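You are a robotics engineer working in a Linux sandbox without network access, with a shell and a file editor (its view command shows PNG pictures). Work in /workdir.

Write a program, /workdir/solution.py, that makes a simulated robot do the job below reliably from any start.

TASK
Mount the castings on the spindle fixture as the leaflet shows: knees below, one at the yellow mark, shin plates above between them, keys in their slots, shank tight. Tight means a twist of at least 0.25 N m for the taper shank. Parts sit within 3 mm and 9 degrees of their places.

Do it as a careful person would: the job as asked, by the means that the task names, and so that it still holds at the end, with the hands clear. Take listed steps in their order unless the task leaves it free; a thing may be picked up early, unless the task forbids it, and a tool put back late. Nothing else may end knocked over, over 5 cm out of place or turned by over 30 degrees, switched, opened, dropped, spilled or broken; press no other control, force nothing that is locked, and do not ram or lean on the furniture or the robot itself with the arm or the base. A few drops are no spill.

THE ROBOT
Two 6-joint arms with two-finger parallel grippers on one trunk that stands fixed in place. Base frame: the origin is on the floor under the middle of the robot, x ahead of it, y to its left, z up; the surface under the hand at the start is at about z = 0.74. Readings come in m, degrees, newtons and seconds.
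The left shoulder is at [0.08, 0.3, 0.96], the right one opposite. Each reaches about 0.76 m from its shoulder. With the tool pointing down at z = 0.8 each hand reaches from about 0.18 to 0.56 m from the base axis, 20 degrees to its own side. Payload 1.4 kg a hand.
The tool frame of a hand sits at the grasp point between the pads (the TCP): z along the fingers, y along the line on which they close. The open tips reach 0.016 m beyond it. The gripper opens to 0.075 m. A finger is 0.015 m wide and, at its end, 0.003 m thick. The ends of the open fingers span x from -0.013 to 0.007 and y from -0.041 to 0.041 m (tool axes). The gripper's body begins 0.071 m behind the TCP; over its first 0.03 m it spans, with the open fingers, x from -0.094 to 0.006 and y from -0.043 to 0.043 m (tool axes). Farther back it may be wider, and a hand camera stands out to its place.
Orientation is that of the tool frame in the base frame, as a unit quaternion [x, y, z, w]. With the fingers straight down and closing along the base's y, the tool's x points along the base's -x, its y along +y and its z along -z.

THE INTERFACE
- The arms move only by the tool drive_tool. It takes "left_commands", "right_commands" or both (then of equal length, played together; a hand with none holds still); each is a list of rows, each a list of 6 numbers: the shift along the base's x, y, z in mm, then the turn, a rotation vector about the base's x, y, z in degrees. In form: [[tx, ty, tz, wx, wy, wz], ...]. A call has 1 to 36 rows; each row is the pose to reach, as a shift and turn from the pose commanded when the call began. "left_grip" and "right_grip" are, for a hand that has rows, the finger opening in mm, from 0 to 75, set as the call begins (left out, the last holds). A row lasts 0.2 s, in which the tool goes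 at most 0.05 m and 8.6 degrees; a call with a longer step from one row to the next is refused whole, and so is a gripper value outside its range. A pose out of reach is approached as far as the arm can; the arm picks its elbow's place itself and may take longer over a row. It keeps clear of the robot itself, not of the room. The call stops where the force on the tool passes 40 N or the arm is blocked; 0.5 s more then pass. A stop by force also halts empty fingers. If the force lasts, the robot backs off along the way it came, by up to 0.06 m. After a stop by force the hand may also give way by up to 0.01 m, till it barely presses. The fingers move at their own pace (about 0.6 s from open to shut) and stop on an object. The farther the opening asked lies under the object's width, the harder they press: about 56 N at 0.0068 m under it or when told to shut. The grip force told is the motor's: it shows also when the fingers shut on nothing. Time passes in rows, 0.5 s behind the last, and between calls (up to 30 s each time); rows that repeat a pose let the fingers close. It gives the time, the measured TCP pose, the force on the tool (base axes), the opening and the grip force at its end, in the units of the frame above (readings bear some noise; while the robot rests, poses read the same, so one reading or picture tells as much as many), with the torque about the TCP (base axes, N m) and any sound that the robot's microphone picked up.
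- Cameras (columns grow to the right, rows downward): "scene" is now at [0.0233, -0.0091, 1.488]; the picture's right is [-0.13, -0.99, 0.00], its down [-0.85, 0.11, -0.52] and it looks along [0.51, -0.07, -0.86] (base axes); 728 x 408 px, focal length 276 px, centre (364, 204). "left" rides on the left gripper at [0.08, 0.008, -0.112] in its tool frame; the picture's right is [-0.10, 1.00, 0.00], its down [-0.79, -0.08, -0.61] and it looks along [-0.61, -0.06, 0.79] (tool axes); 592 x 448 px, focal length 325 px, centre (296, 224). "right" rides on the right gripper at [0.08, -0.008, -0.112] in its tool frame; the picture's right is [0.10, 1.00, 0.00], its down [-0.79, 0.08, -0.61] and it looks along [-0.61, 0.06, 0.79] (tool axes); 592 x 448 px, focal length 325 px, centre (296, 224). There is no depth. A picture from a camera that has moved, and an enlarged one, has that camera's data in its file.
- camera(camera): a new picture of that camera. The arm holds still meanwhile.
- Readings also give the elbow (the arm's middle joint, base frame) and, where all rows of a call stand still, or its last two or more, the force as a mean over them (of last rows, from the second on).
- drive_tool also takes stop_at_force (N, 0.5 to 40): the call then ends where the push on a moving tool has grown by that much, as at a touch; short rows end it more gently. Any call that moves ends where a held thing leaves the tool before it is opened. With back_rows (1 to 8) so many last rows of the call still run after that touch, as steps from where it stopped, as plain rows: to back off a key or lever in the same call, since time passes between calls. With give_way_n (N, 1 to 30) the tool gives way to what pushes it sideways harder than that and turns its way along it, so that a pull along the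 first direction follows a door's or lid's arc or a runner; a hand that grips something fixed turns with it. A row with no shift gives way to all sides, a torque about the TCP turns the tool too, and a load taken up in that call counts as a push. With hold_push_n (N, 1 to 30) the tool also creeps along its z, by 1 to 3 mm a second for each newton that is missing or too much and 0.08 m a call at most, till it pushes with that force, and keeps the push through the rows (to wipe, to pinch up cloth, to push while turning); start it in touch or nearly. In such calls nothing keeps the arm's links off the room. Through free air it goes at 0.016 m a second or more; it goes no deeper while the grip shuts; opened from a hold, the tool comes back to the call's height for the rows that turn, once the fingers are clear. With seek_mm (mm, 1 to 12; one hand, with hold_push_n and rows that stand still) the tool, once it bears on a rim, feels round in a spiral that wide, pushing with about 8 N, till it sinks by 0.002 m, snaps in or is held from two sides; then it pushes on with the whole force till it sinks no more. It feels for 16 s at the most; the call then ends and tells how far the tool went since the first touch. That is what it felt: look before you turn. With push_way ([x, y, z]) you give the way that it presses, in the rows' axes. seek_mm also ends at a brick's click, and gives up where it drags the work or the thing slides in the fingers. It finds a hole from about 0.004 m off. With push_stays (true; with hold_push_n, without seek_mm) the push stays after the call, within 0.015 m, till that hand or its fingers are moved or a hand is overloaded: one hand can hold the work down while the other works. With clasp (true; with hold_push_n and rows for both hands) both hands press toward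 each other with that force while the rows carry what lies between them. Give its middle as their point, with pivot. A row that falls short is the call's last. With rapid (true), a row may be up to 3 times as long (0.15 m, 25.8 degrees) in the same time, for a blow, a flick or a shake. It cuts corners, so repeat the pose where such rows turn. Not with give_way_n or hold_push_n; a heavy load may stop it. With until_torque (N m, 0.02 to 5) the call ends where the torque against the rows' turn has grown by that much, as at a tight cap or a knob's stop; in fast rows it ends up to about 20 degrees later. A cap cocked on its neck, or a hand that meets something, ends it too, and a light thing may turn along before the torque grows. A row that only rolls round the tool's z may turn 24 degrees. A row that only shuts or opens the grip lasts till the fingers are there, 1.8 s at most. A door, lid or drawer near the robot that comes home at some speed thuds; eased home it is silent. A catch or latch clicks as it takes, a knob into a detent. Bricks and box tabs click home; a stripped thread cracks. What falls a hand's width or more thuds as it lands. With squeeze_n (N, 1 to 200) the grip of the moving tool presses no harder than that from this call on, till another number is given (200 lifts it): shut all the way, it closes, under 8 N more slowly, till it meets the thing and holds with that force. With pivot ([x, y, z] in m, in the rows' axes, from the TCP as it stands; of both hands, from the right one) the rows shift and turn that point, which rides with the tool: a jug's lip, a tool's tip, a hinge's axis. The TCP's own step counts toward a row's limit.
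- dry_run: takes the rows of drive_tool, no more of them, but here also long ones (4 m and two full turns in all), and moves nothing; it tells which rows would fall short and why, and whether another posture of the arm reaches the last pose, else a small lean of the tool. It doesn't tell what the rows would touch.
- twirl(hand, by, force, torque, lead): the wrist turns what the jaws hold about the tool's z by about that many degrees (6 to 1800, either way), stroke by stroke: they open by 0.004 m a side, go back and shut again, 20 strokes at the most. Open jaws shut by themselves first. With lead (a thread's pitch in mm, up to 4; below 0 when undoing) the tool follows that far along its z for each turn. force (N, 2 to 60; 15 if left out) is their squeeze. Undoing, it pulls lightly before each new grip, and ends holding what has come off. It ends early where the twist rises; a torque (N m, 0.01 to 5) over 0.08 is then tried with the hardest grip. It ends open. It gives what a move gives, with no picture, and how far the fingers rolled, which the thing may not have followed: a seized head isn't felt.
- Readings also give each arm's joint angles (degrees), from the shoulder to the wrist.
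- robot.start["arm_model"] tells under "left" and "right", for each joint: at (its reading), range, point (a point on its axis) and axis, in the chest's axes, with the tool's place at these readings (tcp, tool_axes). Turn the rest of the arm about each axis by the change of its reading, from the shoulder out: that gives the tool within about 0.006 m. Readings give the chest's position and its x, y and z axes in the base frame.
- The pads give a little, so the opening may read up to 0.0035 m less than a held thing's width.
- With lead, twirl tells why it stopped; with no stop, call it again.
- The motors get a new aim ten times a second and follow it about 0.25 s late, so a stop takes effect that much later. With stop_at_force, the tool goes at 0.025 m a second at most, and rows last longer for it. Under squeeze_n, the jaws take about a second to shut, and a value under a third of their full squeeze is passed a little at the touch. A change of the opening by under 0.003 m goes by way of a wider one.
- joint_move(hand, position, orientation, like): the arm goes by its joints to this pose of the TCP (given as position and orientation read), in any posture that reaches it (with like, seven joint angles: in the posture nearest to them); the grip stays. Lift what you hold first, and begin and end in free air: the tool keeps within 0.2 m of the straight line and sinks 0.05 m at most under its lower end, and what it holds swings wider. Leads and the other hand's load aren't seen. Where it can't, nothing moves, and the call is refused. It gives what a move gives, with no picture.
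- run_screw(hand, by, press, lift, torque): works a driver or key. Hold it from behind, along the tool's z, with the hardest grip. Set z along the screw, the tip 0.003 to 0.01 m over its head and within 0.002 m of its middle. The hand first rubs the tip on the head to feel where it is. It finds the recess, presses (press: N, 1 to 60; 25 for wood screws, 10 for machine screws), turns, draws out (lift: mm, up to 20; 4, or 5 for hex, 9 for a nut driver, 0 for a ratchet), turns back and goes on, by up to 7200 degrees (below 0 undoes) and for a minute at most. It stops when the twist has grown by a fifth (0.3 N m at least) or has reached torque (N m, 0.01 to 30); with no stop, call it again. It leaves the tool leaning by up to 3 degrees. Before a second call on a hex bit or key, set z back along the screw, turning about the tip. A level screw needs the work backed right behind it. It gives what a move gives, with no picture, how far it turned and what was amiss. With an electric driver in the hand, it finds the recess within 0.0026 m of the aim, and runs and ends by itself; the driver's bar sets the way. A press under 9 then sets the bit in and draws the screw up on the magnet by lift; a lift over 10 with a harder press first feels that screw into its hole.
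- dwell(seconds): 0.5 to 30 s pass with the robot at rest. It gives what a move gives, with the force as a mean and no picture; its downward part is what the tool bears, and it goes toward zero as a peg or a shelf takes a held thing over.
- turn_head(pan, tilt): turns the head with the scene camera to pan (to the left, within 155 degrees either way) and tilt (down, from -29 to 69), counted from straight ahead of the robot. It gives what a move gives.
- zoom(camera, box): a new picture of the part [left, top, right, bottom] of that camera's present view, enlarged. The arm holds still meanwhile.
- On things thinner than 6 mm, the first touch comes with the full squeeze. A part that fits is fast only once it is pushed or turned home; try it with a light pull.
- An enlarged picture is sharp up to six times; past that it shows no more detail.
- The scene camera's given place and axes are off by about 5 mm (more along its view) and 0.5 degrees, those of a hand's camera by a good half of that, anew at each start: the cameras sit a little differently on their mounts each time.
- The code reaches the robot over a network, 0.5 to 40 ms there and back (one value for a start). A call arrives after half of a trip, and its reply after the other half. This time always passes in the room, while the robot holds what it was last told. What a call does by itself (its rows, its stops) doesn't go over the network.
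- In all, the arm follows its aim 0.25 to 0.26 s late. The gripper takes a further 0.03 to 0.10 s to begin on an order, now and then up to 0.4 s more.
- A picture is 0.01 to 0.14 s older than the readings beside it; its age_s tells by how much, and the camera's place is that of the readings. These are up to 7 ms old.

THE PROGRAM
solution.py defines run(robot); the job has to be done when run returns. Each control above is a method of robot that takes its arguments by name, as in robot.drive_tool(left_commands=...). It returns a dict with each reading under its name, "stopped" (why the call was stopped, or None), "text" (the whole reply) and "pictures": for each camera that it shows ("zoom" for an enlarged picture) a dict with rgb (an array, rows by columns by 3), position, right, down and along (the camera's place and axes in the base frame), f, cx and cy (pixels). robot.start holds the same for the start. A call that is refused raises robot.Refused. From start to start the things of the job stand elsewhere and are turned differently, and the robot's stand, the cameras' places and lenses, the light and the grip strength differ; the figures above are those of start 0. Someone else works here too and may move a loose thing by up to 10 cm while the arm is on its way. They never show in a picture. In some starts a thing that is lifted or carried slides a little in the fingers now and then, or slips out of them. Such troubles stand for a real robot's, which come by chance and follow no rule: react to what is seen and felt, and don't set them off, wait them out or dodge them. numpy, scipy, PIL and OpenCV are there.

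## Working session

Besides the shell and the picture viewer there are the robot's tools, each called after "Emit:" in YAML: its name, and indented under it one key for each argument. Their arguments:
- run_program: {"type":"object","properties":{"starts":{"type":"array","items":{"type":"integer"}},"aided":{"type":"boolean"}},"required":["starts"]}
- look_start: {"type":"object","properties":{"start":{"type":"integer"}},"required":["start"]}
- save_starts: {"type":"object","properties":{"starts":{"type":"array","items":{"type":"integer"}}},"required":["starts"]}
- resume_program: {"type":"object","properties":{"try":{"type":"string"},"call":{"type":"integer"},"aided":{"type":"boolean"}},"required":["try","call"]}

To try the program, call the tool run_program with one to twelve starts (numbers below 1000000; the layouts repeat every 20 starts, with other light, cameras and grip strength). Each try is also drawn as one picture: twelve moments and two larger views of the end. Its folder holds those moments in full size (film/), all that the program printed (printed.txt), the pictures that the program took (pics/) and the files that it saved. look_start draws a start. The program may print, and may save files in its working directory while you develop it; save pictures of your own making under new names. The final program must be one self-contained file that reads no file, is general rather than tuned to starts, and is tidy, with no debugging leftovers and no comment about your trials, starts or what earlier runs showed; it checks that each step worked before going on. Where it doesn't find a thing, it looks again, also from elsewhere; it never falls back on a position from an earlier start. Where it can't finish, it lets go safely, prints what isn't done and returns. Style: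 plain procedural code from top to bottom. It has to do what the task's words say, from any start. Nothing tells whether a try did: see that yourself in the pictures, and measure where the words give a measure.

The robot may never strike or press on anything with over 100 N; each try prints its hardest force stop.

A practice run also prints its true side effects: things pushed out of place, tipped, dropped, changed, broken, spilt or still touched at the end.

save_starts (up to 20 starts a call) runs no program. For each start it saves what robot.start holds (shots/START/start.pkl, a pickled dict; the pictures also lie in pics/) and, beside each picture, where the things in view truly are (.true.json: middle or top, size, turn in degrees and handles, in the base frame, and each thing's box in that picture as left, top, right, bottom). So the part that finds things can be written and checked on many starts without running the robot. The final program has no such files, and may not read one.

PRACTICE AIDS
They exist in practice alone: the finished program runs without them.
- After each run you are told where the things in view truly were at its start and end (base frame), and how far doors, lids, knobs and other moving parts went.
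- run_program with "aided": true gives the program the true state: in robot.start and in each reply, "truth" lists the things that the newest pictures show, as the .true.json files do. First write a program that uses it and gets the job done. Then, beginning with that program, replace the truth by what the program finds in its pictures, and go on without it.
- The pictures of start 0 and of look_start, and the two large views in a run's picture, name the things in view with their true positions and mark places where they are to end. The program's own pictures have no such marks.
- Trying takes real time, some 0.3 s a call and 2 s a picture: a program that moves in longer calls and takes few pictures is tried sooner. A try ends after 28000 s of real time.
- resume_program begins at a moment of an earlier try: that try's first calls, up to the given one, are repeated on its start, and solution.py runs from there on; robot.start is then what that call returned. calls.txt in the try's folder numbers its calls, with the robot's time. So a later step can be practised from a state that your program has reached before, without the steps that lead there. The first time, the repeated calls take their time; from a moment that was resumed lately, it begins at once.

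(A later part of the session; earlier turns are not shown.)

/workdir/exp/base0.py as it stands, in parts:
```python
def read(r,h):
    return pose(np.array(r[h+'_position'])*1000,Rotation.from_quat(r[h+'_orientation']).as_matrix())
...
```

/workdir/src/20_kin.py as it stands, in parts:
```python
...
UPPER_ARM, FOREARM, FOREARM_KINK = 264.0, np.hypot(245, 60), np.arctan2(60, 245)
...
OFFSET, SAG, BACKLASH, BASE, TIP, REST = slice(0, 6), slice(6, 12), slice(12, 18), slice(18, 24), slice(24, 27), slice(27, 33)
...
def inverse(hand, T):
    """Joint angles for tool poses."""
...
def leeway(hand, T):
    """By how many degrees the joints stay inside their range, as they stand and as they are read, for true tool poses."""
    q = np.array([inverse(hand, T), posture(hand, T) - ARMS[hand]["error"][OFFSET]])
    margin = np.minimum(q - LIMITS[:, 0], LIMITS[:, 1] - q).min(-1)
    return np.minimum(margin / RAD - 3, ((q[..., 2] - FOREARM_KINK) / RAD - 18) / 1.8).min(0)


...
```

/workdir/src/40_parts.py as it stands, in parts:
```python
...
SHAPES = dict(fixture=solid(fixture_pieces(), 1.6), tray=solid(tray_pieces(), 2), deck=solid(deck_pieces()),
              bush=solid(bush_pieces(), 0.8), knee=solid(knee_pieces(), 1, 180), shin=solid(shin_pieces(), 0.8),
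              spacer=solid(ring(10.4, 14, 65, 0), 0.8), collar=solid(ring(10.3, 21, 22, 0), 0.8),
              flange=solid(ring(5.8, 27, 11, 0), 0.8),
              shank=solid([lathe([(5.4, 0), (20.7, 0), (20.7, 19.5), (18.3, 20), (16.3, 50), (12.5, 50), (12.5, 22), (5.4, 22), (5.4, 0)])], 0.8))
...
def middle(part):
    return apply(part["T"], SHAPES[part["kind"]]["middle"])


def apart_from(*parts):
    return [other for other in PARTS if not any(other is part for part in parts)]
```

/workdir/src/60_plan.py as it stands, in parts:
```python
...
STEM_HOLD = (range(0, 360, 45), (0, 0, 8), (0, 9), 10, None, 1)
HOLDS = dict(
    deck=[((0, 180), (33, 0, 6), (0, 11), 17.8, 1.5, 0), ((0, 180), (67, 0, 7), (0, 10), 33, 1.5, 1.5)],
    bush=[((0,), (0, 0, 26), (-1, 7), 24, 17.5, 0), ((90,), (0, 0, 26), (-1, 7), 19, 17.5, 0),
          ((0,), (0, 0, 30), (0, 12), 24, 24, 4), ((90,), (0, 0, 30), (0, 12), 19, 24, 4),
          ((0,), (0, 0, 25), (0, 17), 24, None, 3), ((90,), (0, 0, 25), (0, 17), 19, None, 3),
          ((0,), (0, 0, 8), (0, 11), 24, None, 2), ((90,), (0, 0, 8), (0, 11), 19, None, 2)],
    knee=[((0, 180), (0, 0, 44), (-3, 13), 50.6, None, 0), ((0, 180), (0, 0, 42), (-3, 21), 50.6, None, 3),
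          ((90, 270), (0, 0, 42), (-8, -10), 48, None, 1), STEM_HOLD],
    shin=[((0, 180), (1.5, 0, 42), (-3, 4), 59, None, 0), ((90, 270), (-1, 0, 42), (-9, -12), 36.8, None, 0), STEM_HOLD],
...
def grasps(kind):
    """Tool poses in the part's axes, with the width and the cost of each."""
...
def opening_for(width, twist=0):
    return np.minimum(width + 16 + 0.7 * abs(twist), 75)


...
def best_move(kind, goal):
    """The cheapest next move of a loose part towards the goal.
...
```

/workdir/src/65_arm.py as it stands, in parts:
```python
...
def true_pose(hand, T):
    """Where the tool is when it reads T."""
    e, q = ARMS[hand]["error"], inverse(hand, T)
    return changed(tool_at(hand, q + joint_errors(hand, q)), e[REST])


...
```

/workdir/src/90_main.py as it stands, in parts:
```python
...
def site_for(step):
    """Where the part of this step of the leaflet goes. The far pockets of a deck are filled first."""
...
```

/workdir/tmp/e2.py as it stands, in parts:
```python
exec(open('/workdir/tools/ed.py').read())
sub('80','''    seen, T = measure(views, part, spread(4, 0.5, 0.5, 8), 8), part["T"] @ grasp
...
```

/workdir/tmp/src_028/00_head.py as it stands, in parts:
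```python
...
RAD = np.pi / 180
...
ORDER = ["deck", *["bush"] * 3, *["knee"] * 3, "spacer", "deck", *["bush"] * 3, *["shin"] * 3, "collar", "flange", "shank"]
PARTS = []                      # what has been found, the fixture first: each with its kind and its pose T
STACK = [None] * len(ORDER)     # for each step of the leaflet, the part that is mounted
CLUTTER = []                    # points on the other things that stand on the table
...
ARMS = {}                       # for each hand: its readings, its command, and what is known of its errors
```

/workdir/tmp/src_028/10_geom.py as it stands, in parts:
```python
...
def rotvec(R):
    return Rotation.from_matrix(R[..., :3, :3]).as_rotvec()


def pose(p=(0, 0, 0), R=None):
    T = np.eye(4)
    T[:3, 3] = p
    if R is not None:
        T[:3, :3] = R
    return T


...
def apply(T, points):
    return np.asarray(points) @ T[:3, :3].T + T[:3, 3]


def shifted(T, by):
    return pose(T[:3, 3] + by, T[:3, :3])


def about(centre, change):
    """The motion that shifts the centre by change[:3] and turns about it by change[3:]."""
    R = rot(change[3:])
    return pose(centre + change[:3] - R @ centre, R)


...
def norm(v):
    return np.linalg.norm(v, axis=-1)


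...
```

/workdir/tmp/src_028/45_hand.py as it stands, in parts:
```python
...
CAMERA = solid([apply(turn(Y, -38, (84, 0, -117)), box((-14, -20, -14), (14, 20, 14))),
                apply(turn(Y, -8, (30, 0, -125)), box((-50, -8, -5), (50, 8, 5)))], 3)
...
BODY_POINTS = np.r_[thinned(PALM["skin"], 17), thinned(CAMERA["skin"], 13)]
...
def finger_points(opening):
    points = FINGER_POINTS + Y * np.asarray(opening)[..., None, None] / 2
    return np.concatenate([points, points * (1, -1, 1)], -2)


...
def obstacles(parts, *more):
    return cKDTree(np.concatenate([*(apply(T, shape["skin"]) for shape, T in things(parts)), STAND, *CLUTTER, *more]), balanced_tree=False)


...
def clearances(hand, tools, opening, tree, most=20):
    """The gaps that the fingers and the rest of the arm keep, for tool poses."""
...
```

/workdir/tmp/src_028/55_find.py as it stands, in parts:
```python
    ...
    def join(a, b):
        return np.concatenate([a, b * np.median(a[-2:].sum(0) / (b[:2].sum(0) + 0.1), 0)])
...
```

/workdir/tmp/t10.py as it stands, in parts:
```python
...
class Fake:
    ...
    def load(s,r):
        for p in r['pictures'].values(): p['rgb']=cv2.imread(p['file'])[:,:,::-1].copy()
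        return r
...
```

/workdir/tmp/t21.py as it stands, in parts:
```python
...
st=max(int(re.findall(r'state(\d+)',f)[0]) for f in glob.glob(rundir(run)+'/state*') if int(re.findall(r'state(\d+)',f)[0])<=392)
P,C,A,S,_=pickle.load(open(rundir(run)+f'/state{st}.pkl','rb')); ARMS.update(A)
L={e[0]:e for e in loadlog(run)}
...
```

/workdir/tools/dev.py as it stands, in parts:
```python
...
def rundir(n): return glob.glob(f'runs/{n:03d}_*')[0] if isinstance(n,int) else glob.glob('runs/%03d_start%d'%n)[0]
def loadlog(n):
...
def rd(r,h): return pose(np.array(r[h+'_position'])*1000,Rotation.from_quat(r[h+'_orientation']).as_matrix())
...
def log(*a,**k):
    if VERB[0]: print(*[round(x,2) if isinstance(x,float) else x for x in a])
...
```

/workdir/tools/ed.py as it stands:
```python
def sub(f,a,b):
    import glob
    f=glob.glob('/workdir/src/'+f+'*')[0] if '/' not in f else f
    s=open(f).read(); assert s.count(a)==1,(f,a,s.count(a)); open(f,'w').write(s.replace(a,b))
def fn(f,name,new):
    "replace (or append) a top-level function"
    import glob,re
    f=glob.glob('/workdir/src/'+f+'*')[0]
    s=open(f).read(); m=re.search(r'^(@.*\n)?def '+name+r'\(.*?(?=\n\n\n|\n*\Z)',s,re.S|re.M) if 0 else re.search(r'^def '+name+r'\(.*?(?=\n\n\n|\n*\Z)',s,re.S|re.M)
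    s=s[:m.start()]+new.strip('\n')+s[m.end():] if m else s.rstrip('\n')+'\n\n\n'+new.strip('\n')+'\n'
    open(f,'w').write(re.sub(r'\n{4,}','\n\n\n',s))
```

```bash
cd /workdir && nproc
timeout 570 python3 tmp/plan.py 8 13 10 2 0 15 7 11 9 4 2>&1 | cut -c1-700 | head -20
```

```text
2
8: | 1bus l 6.2 w24 tilt35>35 table | 4kne l 5.6 w48 tilt5>5 bush | 10bus r 8.5 w19 tilt58>58 goal (73s)
13: | 4kne l 4.5 w51 tilt35>35 bush | 5kne l 8.5 w51 tilt30>30 bush | 5kne r 4.4 w51 tilt35>35 bush | 6kne l>r 8.2 w10 tilt22>45 goal | 7spa r 5.0 w28 tilt60>60 goal | 12shi l 3.3 w37 tilt20>20 bush (89s)
10: | 0dec r 3.5 w33 tilt35>35 goal | 2bus r 7.1 w19 tilt55>55 goal | 4kne r 4.7 w51 tilt55>55 bush | 5kne l 4.4 w51 tilt35>35 bush | 12shi l 3.4 w37 tilt30>30 bush (59s)
2: | 4kne l 4.4 w51 tilt40>40 bush | 5kne r 6.3 w51 tilt60>60 bush | 6kne l 15.1 w51 tilt37>40 tray | 6kne l 4.9 w48 tilt45>45 goal | 11bus l 30.2 w19 tilt58>58 goal | 12shi l 3.7 w59 tilt60>60 bush (59s)
0: | 0dec r 7.3 w18 tilt15>15 table | 4kne l 5.7 w51 tilt35>35 bush | 5kne l 4.6 w51 tilt30>30 bush | 6kne l>r 8.1 w10 tilt21>45 goal | 9bus r 4.1 w24 tilt40>40 goal | 12shi l 3.3 w37 tilt30>30 bush (76s)
15: | 1bus l 3.5 w24 tilt20>20 table | 4kne l 7.9 w51 tilt30>30 bush | 4kne r 4.7 w51 tilt35>35 bush | 5kne l 4.4 w51 tilt35>35 bush NONE knee (47s)
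7: | 4kne l 7.6 w51 tilt45>45 bush | 4kne r 4.6 w51 tilt35>35 bush | 5kne l 4.8 w51 tilt45>45 bush | 6kne r 3.1 w51 tilt58>58 goal | 13shi r 3.7 w59 tilt60>60 goal (59s)
11: | 4kne l 4.4 w51 tilt40>40 bush | 5kne l 7.6 w51 tilt40>40 bush | 5kne r 4.6 w51 tilt35>35 bush | 9bus l 4.3 w19 tilt5>5 table | 12shi l 3.3 w59 tilt30>30 tray | 14shi l 3.3 w59 tilt55>55 bush (63s)
9: | 4kne l 4.4 w51 tilt35>35 bush | 5kne l 7.7 w51 tilt35>35 bush | 5kne r 4.6 w51 tilt35>35 bush | 7spa r 11.7 w28 tilt50>50 goal (73s)
4: | 5kne l 4.7 w51 tilt30>30 bush | 12shi l 3.3 w37 tilt10>10 tray | 14shi l 3.4 w37 tilt15>15 goal (58s)
```

```bash
cd /workdir && cat > tmp/t23.py <<'E'
exec(open('/workdir/tools/dev.py').read())
import re
rows=[]
for d in sorted(glob.glob('runs/02[568]_start*')):
    run=(int(d[5:8]),int(d.split('start')[1])); L=loadlog(run)
    sts=sorted(int(re.findall(r'state(\d+)',f)[0]) for f in glob.glob(d+'/state*')); cache={}
    last={}; 
    for e in L:
        if 'left_position' in e[3]: cur=e[3]
        last[e[0]]=cur
    seen=set()
    for l in open(d+'/log.txt'):
        m=re.match(r'(\d+) \d+ bearings (\w+) ([\d.]+) \[(.*?)\] \[(.*?)\] reach \S+ (\d+)',l)
        if not m or (m[1],m[2]) in seen: continue
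        n=int(m[1]); seen.add((m[1],m[2])); s=[k for k in sts if k<=n]
        if not s: continue
        if s[-1] not in cache: cache[s[-1]]=pickle.load(open(d+f'/state{s[-1]}.pkl','rb'))[2]
        ARMS.update(cache[s[-1]]); h=m[2]; R=rd(last[n],h); T=true_pose(h,R)
        rows.append(((inverse(h,T@pose(-ARMS[h]['error'][TIP]))[2]-FOREARM_KINK)/RAD,(inverse(h,T)[2]-FOREARM_KINK)/RAD,(inverse(h,R)[2]-FOREARM_KINK)/RAD,float(m[3]),norm(np.array(m[4].split(),float)),norm(np.array(m[5].split(),float)),int(m[6]),run[1],n))
rows=np.array(rows); rows=rows[~np.isin(rows[:,7],(70,71))]
np.set_printoptions(precision=1); print(len(rows))
k=np.minimum(rows[:,1],rows[:,2]); o=k.argsort()
for r in rows[o[:45]]: print(' '.join('%.2f'%x if i==3 else '%.1f'%x if i<6 else '%d'%x for i,x in enumerate(r)))
for a in range(20,60,5):
    s=rows[(k>=a)&(k<a+5)]; print(a,len(s),np.percentile(s[:,4],(50,90)),np.percentile(s[:,5],(50,90)))
E
timeout 500 python3 tmp/t23.py 2>&1 | head -60
```

```text
2388
0.0 0.0 15.2 0.64 1.5 0.6 657 43 570
7.4 0.0 41.7 0.70 0.6 0.2 854 69 461
0.0 0.0 15.0 0.21 4.5 2.2 602 68 392
0.0 0.0 24.4 0.62 5.8 0.5 570 69 584
0.0 0.0 8.1 0.21 4.1 1.0 588 68 429
3.3 0.0 16.5 0.21 2.9 2.3 583 68 609
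0.0 0.0 15.0 0.16 0.4 0.5 579 68 663
0.0 0.0 13.5 0.67 0.7 0.2 808 42 302
0.0 0.0 20.6 0.13 2.5 0.3 457 69 225
0.0 0.0 31.8 0.70 3.3 0.8 406 69 212
0.0 0.0 9.7 0.19 2.7 0.7 592 68 516
0.0 0.0 11.5 0.18 2.2 0.5 569 68 729
0.0 0.0 12.3 0.51 5.7 1.0 662 55 752
0.0 0.0 9.9 0.59 1.2 0.4 693 42 704
0.0 0.0 36.9 0.55 10.4 1.7 1000 69 271
0.0 0.0 8.9 0.58 1.3 0.6 644 45 692
0.0 0.0 13.0 0.15 2.2 0.4 572 68 544
0.0 0.0 11.0 0.16 2.1 0.6 593 68 572
0.0 0.0 16.1 0.24 3.1 1.5 585 68 488
6.5 5.1 17.5 0.23 5.9 1.6 540 68 691
6.9 5.6 17.5 0.23 2.8 0.9 571 68 636
21.5 22.7 6.0 0.18 2.9 1.2 851 53 306
21.8 22.8 6.9 0.42 2.0 0.9 868 53 317
17.1 16.3 7.1 0.60 2.9 0.7 726 40 660
9.0 7.2 14.8 0.63 2.0 0.5 784 47 609
8.9 11.1 7.9 0.63 1.5 0.1 785 66 572
8.8 10.2 7.9 0.12 1.9 0.6 641 75 651
29.5 29.3 9.0 0.59 1.3 0.3 727 56 583
13.9 17.6 9.3 0.59 1.8 0.4 662 64 512
24.9 25.4 9.5 0.32 4.1 1.4 874 53 361
14.2 11.1 41.8 0.68 1.6 0.5 860 69 451
22.2 22.4 11.3 0.63 0.6 0.5 668 73 652
6.9 12.0 22.0 0.55 5.1 0.8 291 55 317
13.1 13.5 14.3 0.67 3.6 0.2 586 61 562
14.6 15.5 19.5 0.75 1.0 0.4 400 42 480
15.2 18.2 17.1 0.15 2.5 0.1 372 56 391
13.9 17.7 24.9 0.58 0.9 0.5 265 55 381
14.2 17.7 25.1 0.56 1.7 0.3 224 55 349
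16.1 19.0 17.9 0.75 1.8 0.3 374 56 401
27.5 27.3 18.4 0.66 2.2 0.7 727 53 249
19.1 18.7 33.1 0.54 2.0 0.4 793 64 144
18.8 18.9 22.2 0.64 2.6 0.6 717 75 299
17.2 20.2 26.6 0.64 1.1 1.5 758 42 297
18.9 20.4 22.1 0.57 3.3 0.6 832 42 147
17.6 20.5 26.9 0.68 3.7 0.5 878 42 288
20 13 [2.3 3.6] [0.6 1.2]
25 13 [1.6 3.5] [0.7 0.9]
30 32 [1.7 3.8] [0.5 1. ]
35 86 [1.4 3.1] [0.4 0.9]
40 116 [1.2 3.2] [0.4 1. ]
45 131 [1.2 2.7] [0.4 0.8]
50 136 [1.3 2.7] [0.4 0.8]
55 134 [1.4 2.8] [0.4 0.7]
```

```bash
cd /workdir && sed -i 's| / RAD - 18) / 1.8).min(0)| / RAD - 14) / 2).min(0)|' src/20_kin.py && cat > tmp/t24.py <<'E'
exec(open('/workdir/tools/dev.py').read())
for n in (2,15,9):
    _,P,C=pickle.load(open(f'tmp/lay{n}.pkl','rb')); print(n,[(p['kind'][:4],*map(int,p['T'][:2,3]),int(rotvec(p['T'])[2]/RAD)) for p in P if p['kind'] in('bush','fixture','spacer','tray')])
E
python3 tmp/t24.py; timeout 570 python3 tmp/plan.py 2 15 8 9 3 16 2>&1 | cut -c1-700 | head -20
```

```text
2 [('fixt', 552, -108, 0), ('tray', 601, 173, 179), ('spac', 378, -126, 2), ('bush', 764, 157, 93), ('bush', 474, 170, 137), ('bush', 394, 193, 64), ('bush', 384, -229, 8), ('bush', 366, -18, 36), ('bush', 409, 250, 10)]
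15 [('fixt', 502, 0, 0), ('tray', 577, 300, 13), ('spac', 406, -132, 2), ('bush', 548, 128, 4), ('bush', 432, 387, 160), ('bush', 335, 260, 95), ('bush', 308, 209, 14), ('bush', 370, 172, 89), ('bush', 329, 53, 138)]
9 [('fixt', 493, -47, 0), ('tray', 599, 182, 174), ('spac', 600, -4, -1), ('bush', 477, 291, 120), ('bush', 345, 269, 78), ('bush', 446, 220, 55), ('bush', 388, 118, 77), ('bush', 476, 174, 2), ('bush', 343, 69, 157)]
2: | 4kne l 4.4 w51 tilt40>40 bush | 5kne r 5.7 w51 tilt60>60 bush | 6kne l 15.1 w51 tilt37>40 tray | 6kne l 4.9 w48 tilt45>45 goal | 11bus l 28.2 w19 tilt58>58 goal | 12shi l 3.7 w59 tilt58>58 bush (56s)
15: | 1bus l 3.5 w24 tilt15>15 table | 4kne l 7.9 w51 tilt30>30 bush | 4kne r 4.7 w51 tilt35>35 bush | 5kne l 4.4 w51 tilt35>35 bush NONE knee (45s)
8: | 1bus l 6.2 w24 tilt35>35 table | 1bus r 11.7 w19 tilt58>58 goal | 4kne l 5.5 w48 tilt5>5 bush (61s)
9: | 4kne l 4.4 w51 tilt35>35 bush | 5kne r 6.8 w51 tilt60>60 bush | 7spa r 6.0 w28 tilt60>60 goal (69s)
3: | 1bus l 6.5 w19 tilt35>35 table | 4kne l 7.6 w51 tilt30>30 bush | 4kne r 4.4 w51 tilt35>35 bush | 5kne l 3.2 w48 tilt30>30 goal | 11bus l 5.3 w19 tilt50>50 goal | 12shi l 3.2 w37 tilt20>20 bush (75s)
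16: | 4kne l 7.6 w51 tilt30>30 bush | 4kne r 4.6 w51 tilt35>35 bush | 5kne l 4.4 w51 tilt35>35 bush NONE knee (47s)
```

```bash
cd /workdir && cat > tools/rp.py <<'E'
# rp.py run:start:call ... : replans from a saved state
exec(open('/workdir/tools/dev.py').read())
import re
from multiprocessing import Pool
def load(run,s,n):
    d=rundir((run,s)); st=max(k for k in (int(re.findall(r'state(\d+)',f)[0]) for f in glob.glob(d+'/state*')) if k<=n)
    P,C,A,S,_=pickle.load(open(d+f'/state{st}.pkl','rb')); PARTS[:]=P; CLUTTER[:]=C; ARMS.update(A); STACK[:]=S; return st
def f(a):
    st=load(*map(int,a.split(':'))); step=STACK.index(None); site=site_for(step); m=best_move(ORDER[step],site)
    if m is None: return a,st,step,'NONE'
    g=m['grips'][0]; T=g['T']@g['G']; tree=obstacles(apart_from(m['part'])); tt=np.array([T,shifted(T,22*Z),shifted(T,45*Z)])
    return a,st,step,ORDER[step],middle(m['part']).round(),'>'.join(g['hand'][0] for g in m['grips']),'goal' if m['site'] is site else 'stop',round(m['cost'],1),'w',g['width'],g['opening'],'tilt',round(np.arccos(-T[2,2])/RAD),'leeway',leeway(g['hand'],tt).round(1),'gaps',np.round(clearances(g['hand'],tt,g['opening'],tree),1).tolist()
if __name__=='__main__':
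    for o in Pool(2).imap(f,sys.argv[1:]): print(*o,flush=True)
E
grep -h "MOVE 6 knee\|MOVE 11 bush" runs/026_start55/log.txt runs/028_start75/log.txt runs/026_start42/log.txt runs/026_start56/log.txt | head -30
```

```text
280 554 MOVE 6 knee l stop 19.95 50.6 [761.9 338.1 762.3] tilt 15.59
315 639 MOVE 6 knee l>r goal 28.47 10.0 [797.1 388.6 774.8] tilt 10.47
347 727 MOVE 6 knee l>r stop 21.36 10.0 [795.8 388.8 773.6] tilt 10.47
379 814 MOVE 6 knee l>r goal 23.48 10.0 [795.6 388.8 774.4] tilt 35.47
533 1085 MOVE 11 bush l goal 0.98 19 [545.8 139.4 757. ] tilt 30.02
268 514 MOVE 6 knee l stop 33.47 50.6 [761.2 327.4 756.5] tilt 10.53
299 578 MOVE 6 knee r goal 0.08 50.6 [423.4 1.9 822.7] tilt 26.05
457 828 MOVE 11 bush l goal 0.98 19 [540.4 129.4 757. ] tilt 30.16
255 483 MOVE 6 knee l stop 12.43 50.6 [601.7 200.4 770.9] tilt 39.94
276 533 MOVE 6 knee l goal 3.54 48.0 [640.5 271. 782.8] tilt 35.29
478 859 MOVE 11 bush l stop 18.43 19 [764.4 172.4 757. ] tilt 55.0
503 899 MOVE 11 bush r goal 0.42 19 [419.3 115. 755.8] tilt 50.13
229 458 MOVE 6 knee l stop 9.47 50.6 [601.4 68.7 767.1] tilt 25.1
252 509 MOVE 6 knee r goal 0.27 50.6 [418.8 -66.3 822.2] tilt 29.99
389 743 MOVE 11 bush l stop 12.38 24 [739.3 158.7 756.9] tilt 50.0
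399 762 MOVE 11 bush l stop 14.38 24 [739.4 158.8 756.8] tilt 50.0
415 794 MOVE 11 bush r goal 0.37 19 [347.6 79.3 756.6] tilt 10.0
```

```bash
cd /workdir && timeout 570 python3 tools/rp.py 26:55:280 26:55:347 28:75:268 26:42:255 26:42:478 26:56:229 26:56:389 2>&1 | cut -c1-400 | head -20; for r in 026_start55 028_start75 026_start42 026_start56; do ls runs/$r | grep state | tr -d 'a-z.' | sort -n | tr '\n' ' '; echo; done
```

```text
26:55:280 280 6 NONE
26:55:347 322 6 knee [797. 389. 775.] l>r goal 32.6 w 10.0 34.4 tilt 67 leeway [-1.8 -1.1 -1.4] gaps [[20.0, 20.0, 20.0], [18.2, 20.0, 20.0]]
28:75:268 268 6 NONE
26:42:255 255 6 knee [602. 200. 771.] l>r goal 15.5 w 50.6 66.6 tilt 28 leeway [20.9 20.  18.7] gaps [[7.0, 13.5, 20.0], [20.0, 20.0, 20.0]]
26:42:478 478 11 bush [764. 172. 757.] l stop 18.4 w 19 43.4 tilt 55 leeway [1.9 1.9 1.2] gaps [[20.0, 20.0, 20.0], [5.7, 16.2, 20.0]]
26:56:229 229 6 knee [601.  69. 767.] l stop 9.5 w 50.6 75.0 tilt 34 leeway [5.2 4.6 3.5] gaps [[10.3, 20.0, 20.0], [20.0, 20.0, 20.0]]
26:56:389 389 11 bush [739. 159. 757.] l stop 12.7 w 24 48.4 tilt 50 leeway [3.4 3.  1.8] gaps [[20.0, 20.0, 20.0], [15.5, 20.0, 20.0]]
32 69 101 130 157 186 209 233 256 280 289 322 354 424 456 483 512 533 554 585 607 631 671 695 722 
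32 59 89 91 123 144 174 197 220 243 268 299 338 378 408 437 457 478 508 533 556 588 612 630 
32 64 96 117 137 176 200 231 255 276 316 343 349 379 425 456 478 503 526 558 582 605 633 655 680 
32 64 95 121 142 171 204 229 252 280 311 339 368 389 391 415 436 465 483 521 542 562 
```

```bash
cd /workdir && timeout 100 python3 tools/v.py 028_start75 2 0 400 | head -3; cat > tmp/t25.py <<'E'
exec(open('/workdir/tools/rp.py').read().split("if __name__")[0])
for a in ((26,55,280),(28,75,268)):
    load(*a); part=[p for p in PARTS if p['kind']=='knee' and not p.get('mounted')][0]; print(part['T'].round(2), ARMS['left']['error'][18:21])
    tree=obstacles(apart_from(part)); G,W,_=grasps('knee'); c=middle(part)
    for tw in (0,-12,12,-24,24,-34,34,-45,45):
        tools=about(c,np.r_[0,0,0,0,0,tw*RAD])@part['T']@G; lw=np.minimum(leeway('left',tools),leeway('left',pose(45*Z)@tools)); f,b=clearances('left',tools,opening_for(W,tw),tree)
        sc=np.minimum(lw,np.minimum(f*2-4,b-4)); 
        print(tw,[(W[k].item(),round(np.arccos(-tools[k][2,2])/RAD),round(lw[k].item(),1),round(f[k].item(),1),round(b[k].item(),1)) for k in (-sc).argsort()[:4]])
E
timeout 300 python3 tmp/t25.py | head -40
```

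```text
[[ -0.29   0.75  -0.6  781.73]
 [ -0.28  -0.67  -0.69 360.86]
 [ -0.92  -0.03   0.4  749.02]
 [  0.     0.     0.     1.  ]] [ 7.3   9.68 -2.79]
0 [(50.6, 7, -7.0, 20.0, 20.0), (50.6, 4, -7.0, 20.0, 17.8), (50.6, 56, -7.0, 20.0, 1.1), (50.6, 51, -7.0, 20.0, 2.4)]
-12 [(50.6, 61, 5.3, 20.0, 1.2), (50.6, 61, 3.1, 20.0, 0.7), (50.6, 7, -7.0, 20.0, 20.0), (50.6, 16, -7.0, 20.0, 20.0)]
12 [(50.6, 4, -7.0, 20.0, 20.0), (50.6, 4, -7.0, 20.0, 16.0), (50.6, 7, -7.0, 20.0, 20.0), (50.6, 51, -7.0, 20.0, 17.0)]
-24 [(50.6, 56, 8.8, 20.0, 5.2), (50.6, 51, -1.2, 20.0, 6.9), (50.6, 56, 7.0, 20.0, 2.7), (50.6, 61, 13.8, 20.0, 1.4)]
24 [(50.6, 4, -7.0, 20.0, 20.0), (50.6, 14, -7.0, 20.0, 20.0), (50.6, 4, -7.0, 19.6, 17.2), (50.6, 46, -7.0, 20.0, 20.0)]
-34 [(50.6, 51, 6.0, 20.0, 6.0), (50.6, 51, 3.9, 20.0, 2.6), (50.6, 56, 12.8, 20.0, 1.3), (50.6, 61, 17.1, 20.0, 1.1)]
34 [(50.6, 4, -7.0, 20.0, 20.0), (50.6, 14, -7.0, 20.0, 20.0), (50.6, 24, -7.0, 20.0, 20.0), (50.6, 14, -7.0, 2.6, -1.6)]
-45 [(50.6, 51, 8.2, 20.0, 5.2), (50.6, 56, 12.9, 20.0, 1.5), (50.6, 56, 14.4, 20.0, 1.3), (50.6, 61, 18.5, 20.0, 1.2)]
45 [(50.6, 24, -7.0, 20.0, 20.0), (50.6, 14, -7.0, 20.0, 20.0), (50.6, 44, -7.0, 20.0, 3.7), (50.6, 34, -7.0, 20.0, 17.8)]
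[[ -0.35   0.67  -0.65 782.66]
 [ -0.33  -0.74  -0.59 346.82]
 [ -0.88   0.01   0.48 740.75]
 [  0.     0.     0.     1.  ]] [ 2.85 -1.69 -3.93]
0 [(50.6, 62, -5.0, 19.8, 0.7), (50.6, 22, -7.0, 20.0, 20.0), (50.6, 12, -7.0, 20.0, 20.0), (50.6, 2, -7.0, 20.0, 20.0)]
-12 [(50.6, 57, 6.0, 20.0, 1.1), (50.6, 57, 4.0, 17.3, 1.0), (50.6, 62, 11.3, 19.7, 0.7), (50.6, 62, 9.7, 16.9, -2.2)]
12 [(50.6, 2, -7.0, 20.0, 20.0), (50.6, 57, -7.0, 17.3, 1.1), (50.6, 52, -7.0, 17.8, 14.1), (50.6, 47, -7.0, 18.3, 20.0)]
-24 [(50.6, 52, 5.8, 20.0, 3.4), (50.6, 57, 12.5, 20.0, 2.0), (50.6, 52, 3.7, 17.8, 1.4), (50.6, 62, 16.6, 19.7, 0.7)]
24 [(50.6, 8, -7.0, 20.0, 17.5), (50.6, 2, -7.0, 20.0, 20.0), (50.6, 12, -7.0, 20.0, 20.0), (50.6, 52, -7.0, 17.8, 17.4)]
-34 [(50.6, 52, 8.6, 20.0, 3.2), (50.6, 57, 13.1, 17.3, 1.2), (50.6, 52, 6.8, 17.8, 1.1), (50.6, 57, 14.6, 20.0, 0.7)]
34 [(50.6, 8, -7.0, 20.0, 20.0), (50.6, 18, -7.0, 20.0, 14.5), (50.6, 12, -7.0, 20.0, 20.0), (50.6, 2, -7.0, 17.7, 20.0)]
-45 [(50.6, 52, 8.6, 20.0, 3.3), (50.6, 57, 13.1, 17.3, 1.3), (50.6, 52, 6.8, 17.8, 1.2), (50.6, 57, 14.7, 20.0, 0.9)]
45 [(50.6, 8, -7.0, 20.0, 20.0), (50.6, 18, -7.0, 20.0, 20.0), (50.6, 28, -7.0, 20.0, 20.0), (50.6, 38, -7.0, 19.3, 0.5)]
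```

View /workdir/tmp/a.png

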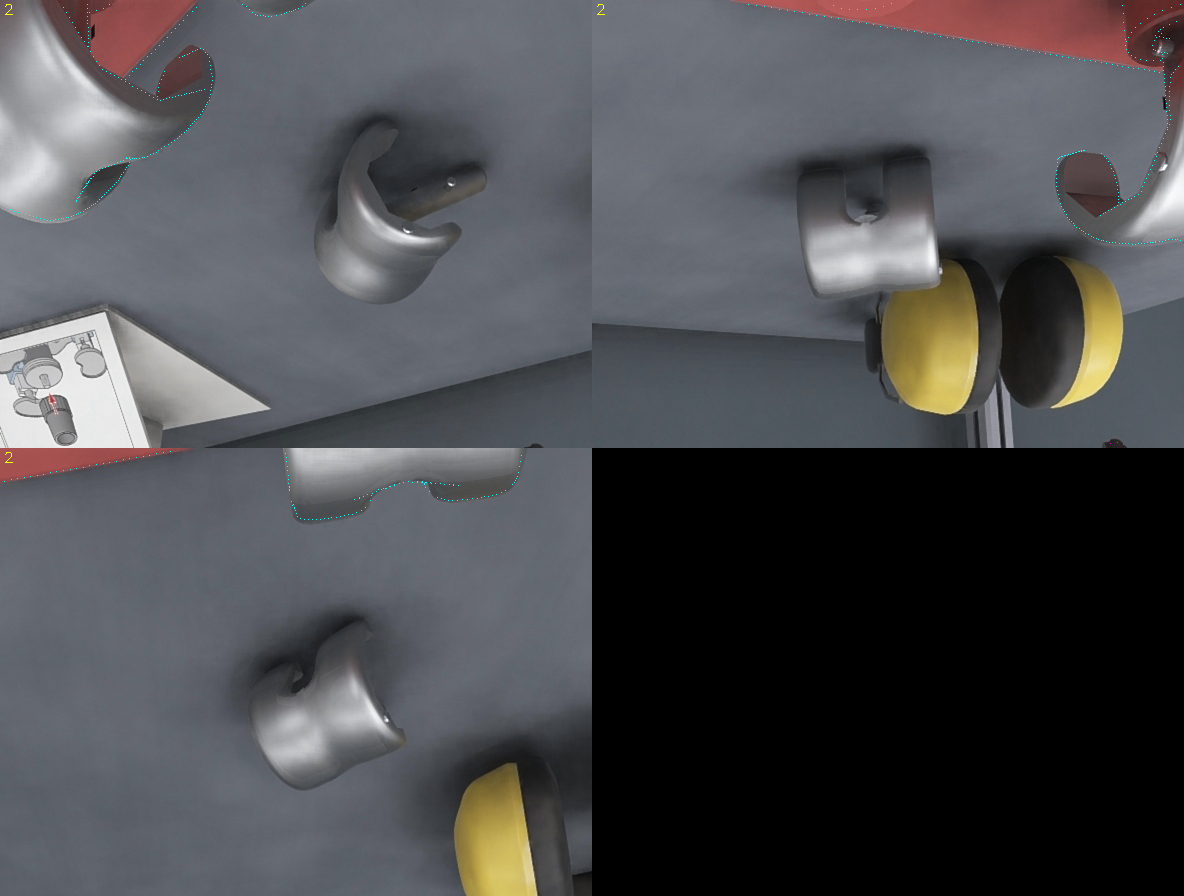

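```bash
cd /workdir && sed -n 40,76p src/40_parts.py | cut -c1-260; cat > tmp/t26.py <<'E'
exec(open('/workdir/tools/dev.py').read())
im=np.full((480,1440,3),255,'u1')
for k,(kind,a) in enumerate((('knee',0),('knee',1),('shin',0))):
    S=SHAPES[kind]['skin']; m=abs(S[:,1-a]).max()
    for p in S[abs(S[:,1-a]).argsort()]:
        d=m-abs(p[1-a]); cv2.circle(im,(int(240+480*k+p[a]*7),int(440-p[2]*7)),2,(0,0,255) if d<1.5 else (0,160,255) if d<3 else (0,180,0) if d<5 else (200,200,200),-1)
    for z in range(0,61,10): cv2.putText(im,str(z),(480*k+2,440-7*z),0,.4,(0,0,0))
    for x in range(-30,31,10): cv2.putText(im,str(x),(480*k+236+7*x,470),0,.4,(0,0,0))
cv2.imwrite('tmp/a.png',im); print({k:len(grasps(k)[0]) for k in HOLDS})
E
timeout 100 python3 tmp/t26.py
```

```text
    return [lathe([(0, 0), (3.5, 0), (5, 1.5), *top], 16), apply(turn(X, 90, (0, 0, 18.3)), key)]


def knee_pieces():
    """A shell that is round outside and boxed inside, with its notch towards +x, on a keyed stem."""
    s = np.array([0, 0.12, 0.4, 0.7, 1, 1.25, 1.5, 1.75, 2, 2.25, 2.5, 2.93, 3, 3.25, 3.5, 3.75, 4, 4.4, 4.8, 5])
    inner = np.c_[np.interp(s, range(6), [-18.4, -18.4, -7.8, 6.5, 20, 20]), np.interp(s, range(6), [-11.3, 5.8, 17, 17, 7.5, -6])]
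    thickness = (24 - norm(inner)) * np.r_[0.52, np.ones(18), 0.63]
    widths, notches = [14.8, 18.5, 24.4] + [25.3] * 15 + [24.4, 16.1], [0] * 12 + [7.2] + [6.2] * 5 + [8.25, 11.1]
    sections = []
    for p, t, width, notch, groove in zip(inner, thickness, widths, notches, np.minimum(2 * s, 2)):
        drop = np.r_[t * np.array([0.9, 0.21, 0.04]) if notch else groove * np.array([1, 0.9, 0.5]), t * np.array([0, 0.02, 0.15, 0.9, 1, 1])]
        x, z = (p + unit(p) * (t - drop)[:, None]).T
        sections.append(np.c_[x, notch + (width - notch) * np.array([0, 0.08, 0.25, 0.55, 0.78, 0.93, 1, 1, 0]), z + 42])
    first, last = (np.where([1, 0, 1], section[-1], section) for section in (sections[0], sections[-1]))
    half = loft([first, *sections, last])
    half = half[(half[..., 1] > 0).any(1)]
    return [half[:, ::-1], half * (1, -1, 1), *stem_pieces([(5, 60)])]


def shin_pieces():
    """A plate with its notch towards +x, on a keyed stem."""
    r = np.array([13.1, 14.25, 15.8, 19.8, 23.9, 25.6, 27.3, 28.6, 29.6, 29.5, 28.9, 27.6, 25.9, 24, 22.1, 20.65, 19.5, 18.75, 18.5])
    r, a = np.r_[r, r[-2:0:-1]], np.arange(36) * 10 * RAD
    edge = np.c_[r * np.cos(a) - 0.95, r * np.sin(a)]
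    rim = edge - 2 * unit(np.roll(edge, -1, 0) - np.roll(edge, 1, 0))[:, ::-1] * (1, -1)
    layers = ((edge * 0, 39.7), (edge, 39.7), (edge, 44), (rim, 44), (rim, 42.8), (rim * 0, 42.8))
    return [loft([np.c_[points, np.full(36, z)] for points, z in layers]), *stem_pieces([(5, 28.5), (6.8, 39.7)])]


POCKET_RADIUS, CUP_DEPTH = 69.0, 15
CUPS = [(x, y, 8) for x in (-40, 40) for y in (-85, 0, 85)]
MARK = np.array([-76.0, 0, 10])
SHAPES = dict(fixture=solid(fixture_pieces(), 1.6), tray=solid(tray_pieces(), 2), deck=solid(deck_pieces()),
              bush=solid(bush_pieces(), 0.8), knee=solid(knee_pieces(), 1, 180), shin=solid(shin_pieces(), 0.8),
              spacer=solid(ring(10.4, 14, 65, 0), 0.8), collar=solid(ring(10.3, 21, 22, 0), 0.8),
              flange=solid(ring(5.8, 27, 11, 0), 0.8),
{'deck': 104, 'bush': 360, 'knee': 408, 'shin': 342, 'spacer': 90, 'collar': 45, 'flange': 45, 'shank': 45}
```

View /workdir/tmp/a.png

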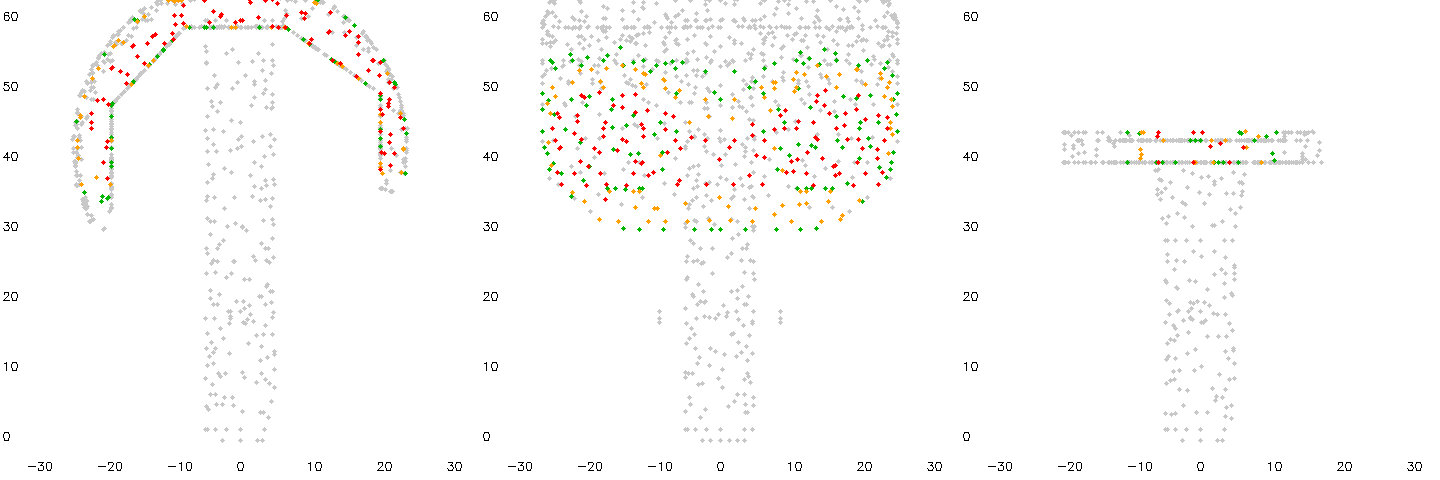

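```bash
cd /workdir && python3 - <<'E'
exec(open('/workdir/tools/ed.py').read())
sub('60','''          ((90, 270), (0, 0, 42), (-8, -10), 48, None, 1), STEM_HOLD],''','''          ((0, 180), (0, 0, 42), (10, 21), 50.6, None, 5), ((90, 270), (0, 0, 42), (-8, -10), 48, None, 1), STEM_HOLD],''')
E
sed -i 's/for tw in (0,-12,12,-24,24,-34,34,-45,45)/for tw in (0,-12,-18,-24)/' tmp/t25.py; timeout 300 python3 tmp/t25.py | head -40;  timeout 570 python3 tools/rp.py 26:55:280 26:55:347 28:75:268 26:42:255 2>&1 | cut -c1-400 | head -20
```

```text
[[ -0.29   0.75  -0.6  781.73]
 [ -0.28  -0.67  -0.69 360.86]
 [ -0.92  -0.03   0.4  749.02]
 [  0.     0.     0.     1.  ]] [ 7.3   9.68 -2.79]
0 [(50.6, 7, -7.0, 20.0, 20.0), (10.0, 39, -7.0, 2.6, 20.0), (10.0, 40, -7.0, 2.1, 10.8), (50.6, 4, -7.0, 20.0, 3.5)]
-12 [(50.6, 61, 5.3, 20.0, 1.2), (50.6, 61, 2.3, 20.0, 1.1), (50.6, 61, 3.1, 20.0, 0.7), (50.6, 66, 8.8, 20.0, 0.1)]
-18 [(50.6, 56, -1.0, 20.0, 2.3), (50.6, 61, 8.4, 20.0, 1.1), (50.6, 61, 10.5, 20.0, 1.1), (50.6, 61, 8.8, 20.0, 0.8)]
-24 [(50.6, 56, 5.4, 20.0, 5.6), (50.6, 56, 8.8, 20.0, 5.2), (50.6, 61, 12.1, 20.0, 2.9), (50.6, 51, -1.2, 20.0, 6.9)]
[[ -0.35   0.67  -0.65 782.66]
 [ -0.33  -0.74  -0.59 346.82]
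 [ -0.88   0.01   0.48 740.75]
 [  0.     0.     0.     1.  ]] [ 2.85 -1.69 -3.93]
0 [(50.6, 67, 2.9, 20.0, -0.9), (50.6, 62, -5.0, 19.8, 0.7), (50.6, 52, -7.0, 20.0, 13.2), (50.6, 2, -7.0, 20.0, 14.5)]
-12 [(50.6, 62, 9.7, 20.0, 1.3), (50.6, 57, 6.0, 20.0, 1.1), (50.6, 57, 4.0, 17.3, 1.0), (50.6, 57, 2.3, 20.0, 1.0)]
-18 [(50.6, 52, 1.9, 20.0, 4.6), (50.6, 57, 7.1, 20.0, 3.2), (50.6, 57, 10.0, 20.0, 2.6), (50.6, 52, -1.2, 17.8, 2.5)]
-24 [(50.6, 52, 0.5, 20.0, 14.1), (50.6, 52, 5.8, 20.0, 3.4), (50.6, 57, 9.9, 20.0, 2.0), (50.6, 57, 12.5, 20.0, 2.0)]
26:55:280 280 6 NONE
26:55:347 322 6 knee [797. 389. 775.] l>r goal 32.6 w 10.0 34.4 tilt 67 leeway [-1.8 -1.1 -1.4] gaps [[20.0, 20.0, 20.0], [18.2, 20.0, 20.0]]
28:75:268 268 6 NONE
26:42:255 255 6 knee [602. 200. 771.] l>r goal 15.5 w 50.6 66.6 tilt 28 leeway [20.9 20.  18.7] gaps [[7.0, 13.5, 20.0], [20.0, 20.0, 20.0]]
```

```bash
cd /workdir && cat > tmp/t27.py <<'E'
exec(open('/workdir/tools/rp.py').read().split("if __name__")[0])
load(28,75,268); part=[p for p in PARTS if p['kind']=='knee' and not p.get('mounted')][0]
tree=obstacles(apart_from(part)); G,W,_=grasps('knee'); c=middle(part); tw=-12
tools=about(c,np.r_[0,0,0,0,0,tw*RAD])@part['T']@G; lw=np.minimum(leeway('left',tools),leeway('left',pose(45*Z)@tools)); f,b=clearances('left',tools,opening_for(W,tw),tree)
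k=np.where((lw>1)&(f>5),np.array([apply(T,CAMERA['skin'])[:,2].min() for T in tools]),0).argmax(); T=tools[k]; print(T.round(2),lw[k],b[k])
im=np.full((700,1400,3),255,'u1')
for pts,col in [(apply(p['T'],SHAPES[p['kind']]['skin']),(0,0,255) if p is part else (150,150,150) if p['kind']=='tray' else (200,100,0)) for p in PARTS if p['T'][1,3]>150]+[(apply(T,np.r_[CAMERA['skin'],finger_points(75),BODY_POINTS]),(0,150,0))]:
    for p in pts:
        cv2.circle(im,(int((p[0]-480)*2),int((480-p[1])*2)),0,col); cv2.circle(im,(int(700+(p[0]-480)*2),int((1000-p[2])*2)),0,col)
cv2.imwrite('tmp/a.png',im)
E
timeout 100 python3 tmp/t27.py
```

```text
[[ -0.47  -0.51   0.72 743.84]
 [ -0.29   0.86   0.42 317.47]
 [ -0.83  -0.01  -0.55 780.67]
 [  0.     0.     0.     1.  ]] 2.268453337498153 1.0373327236845775
```

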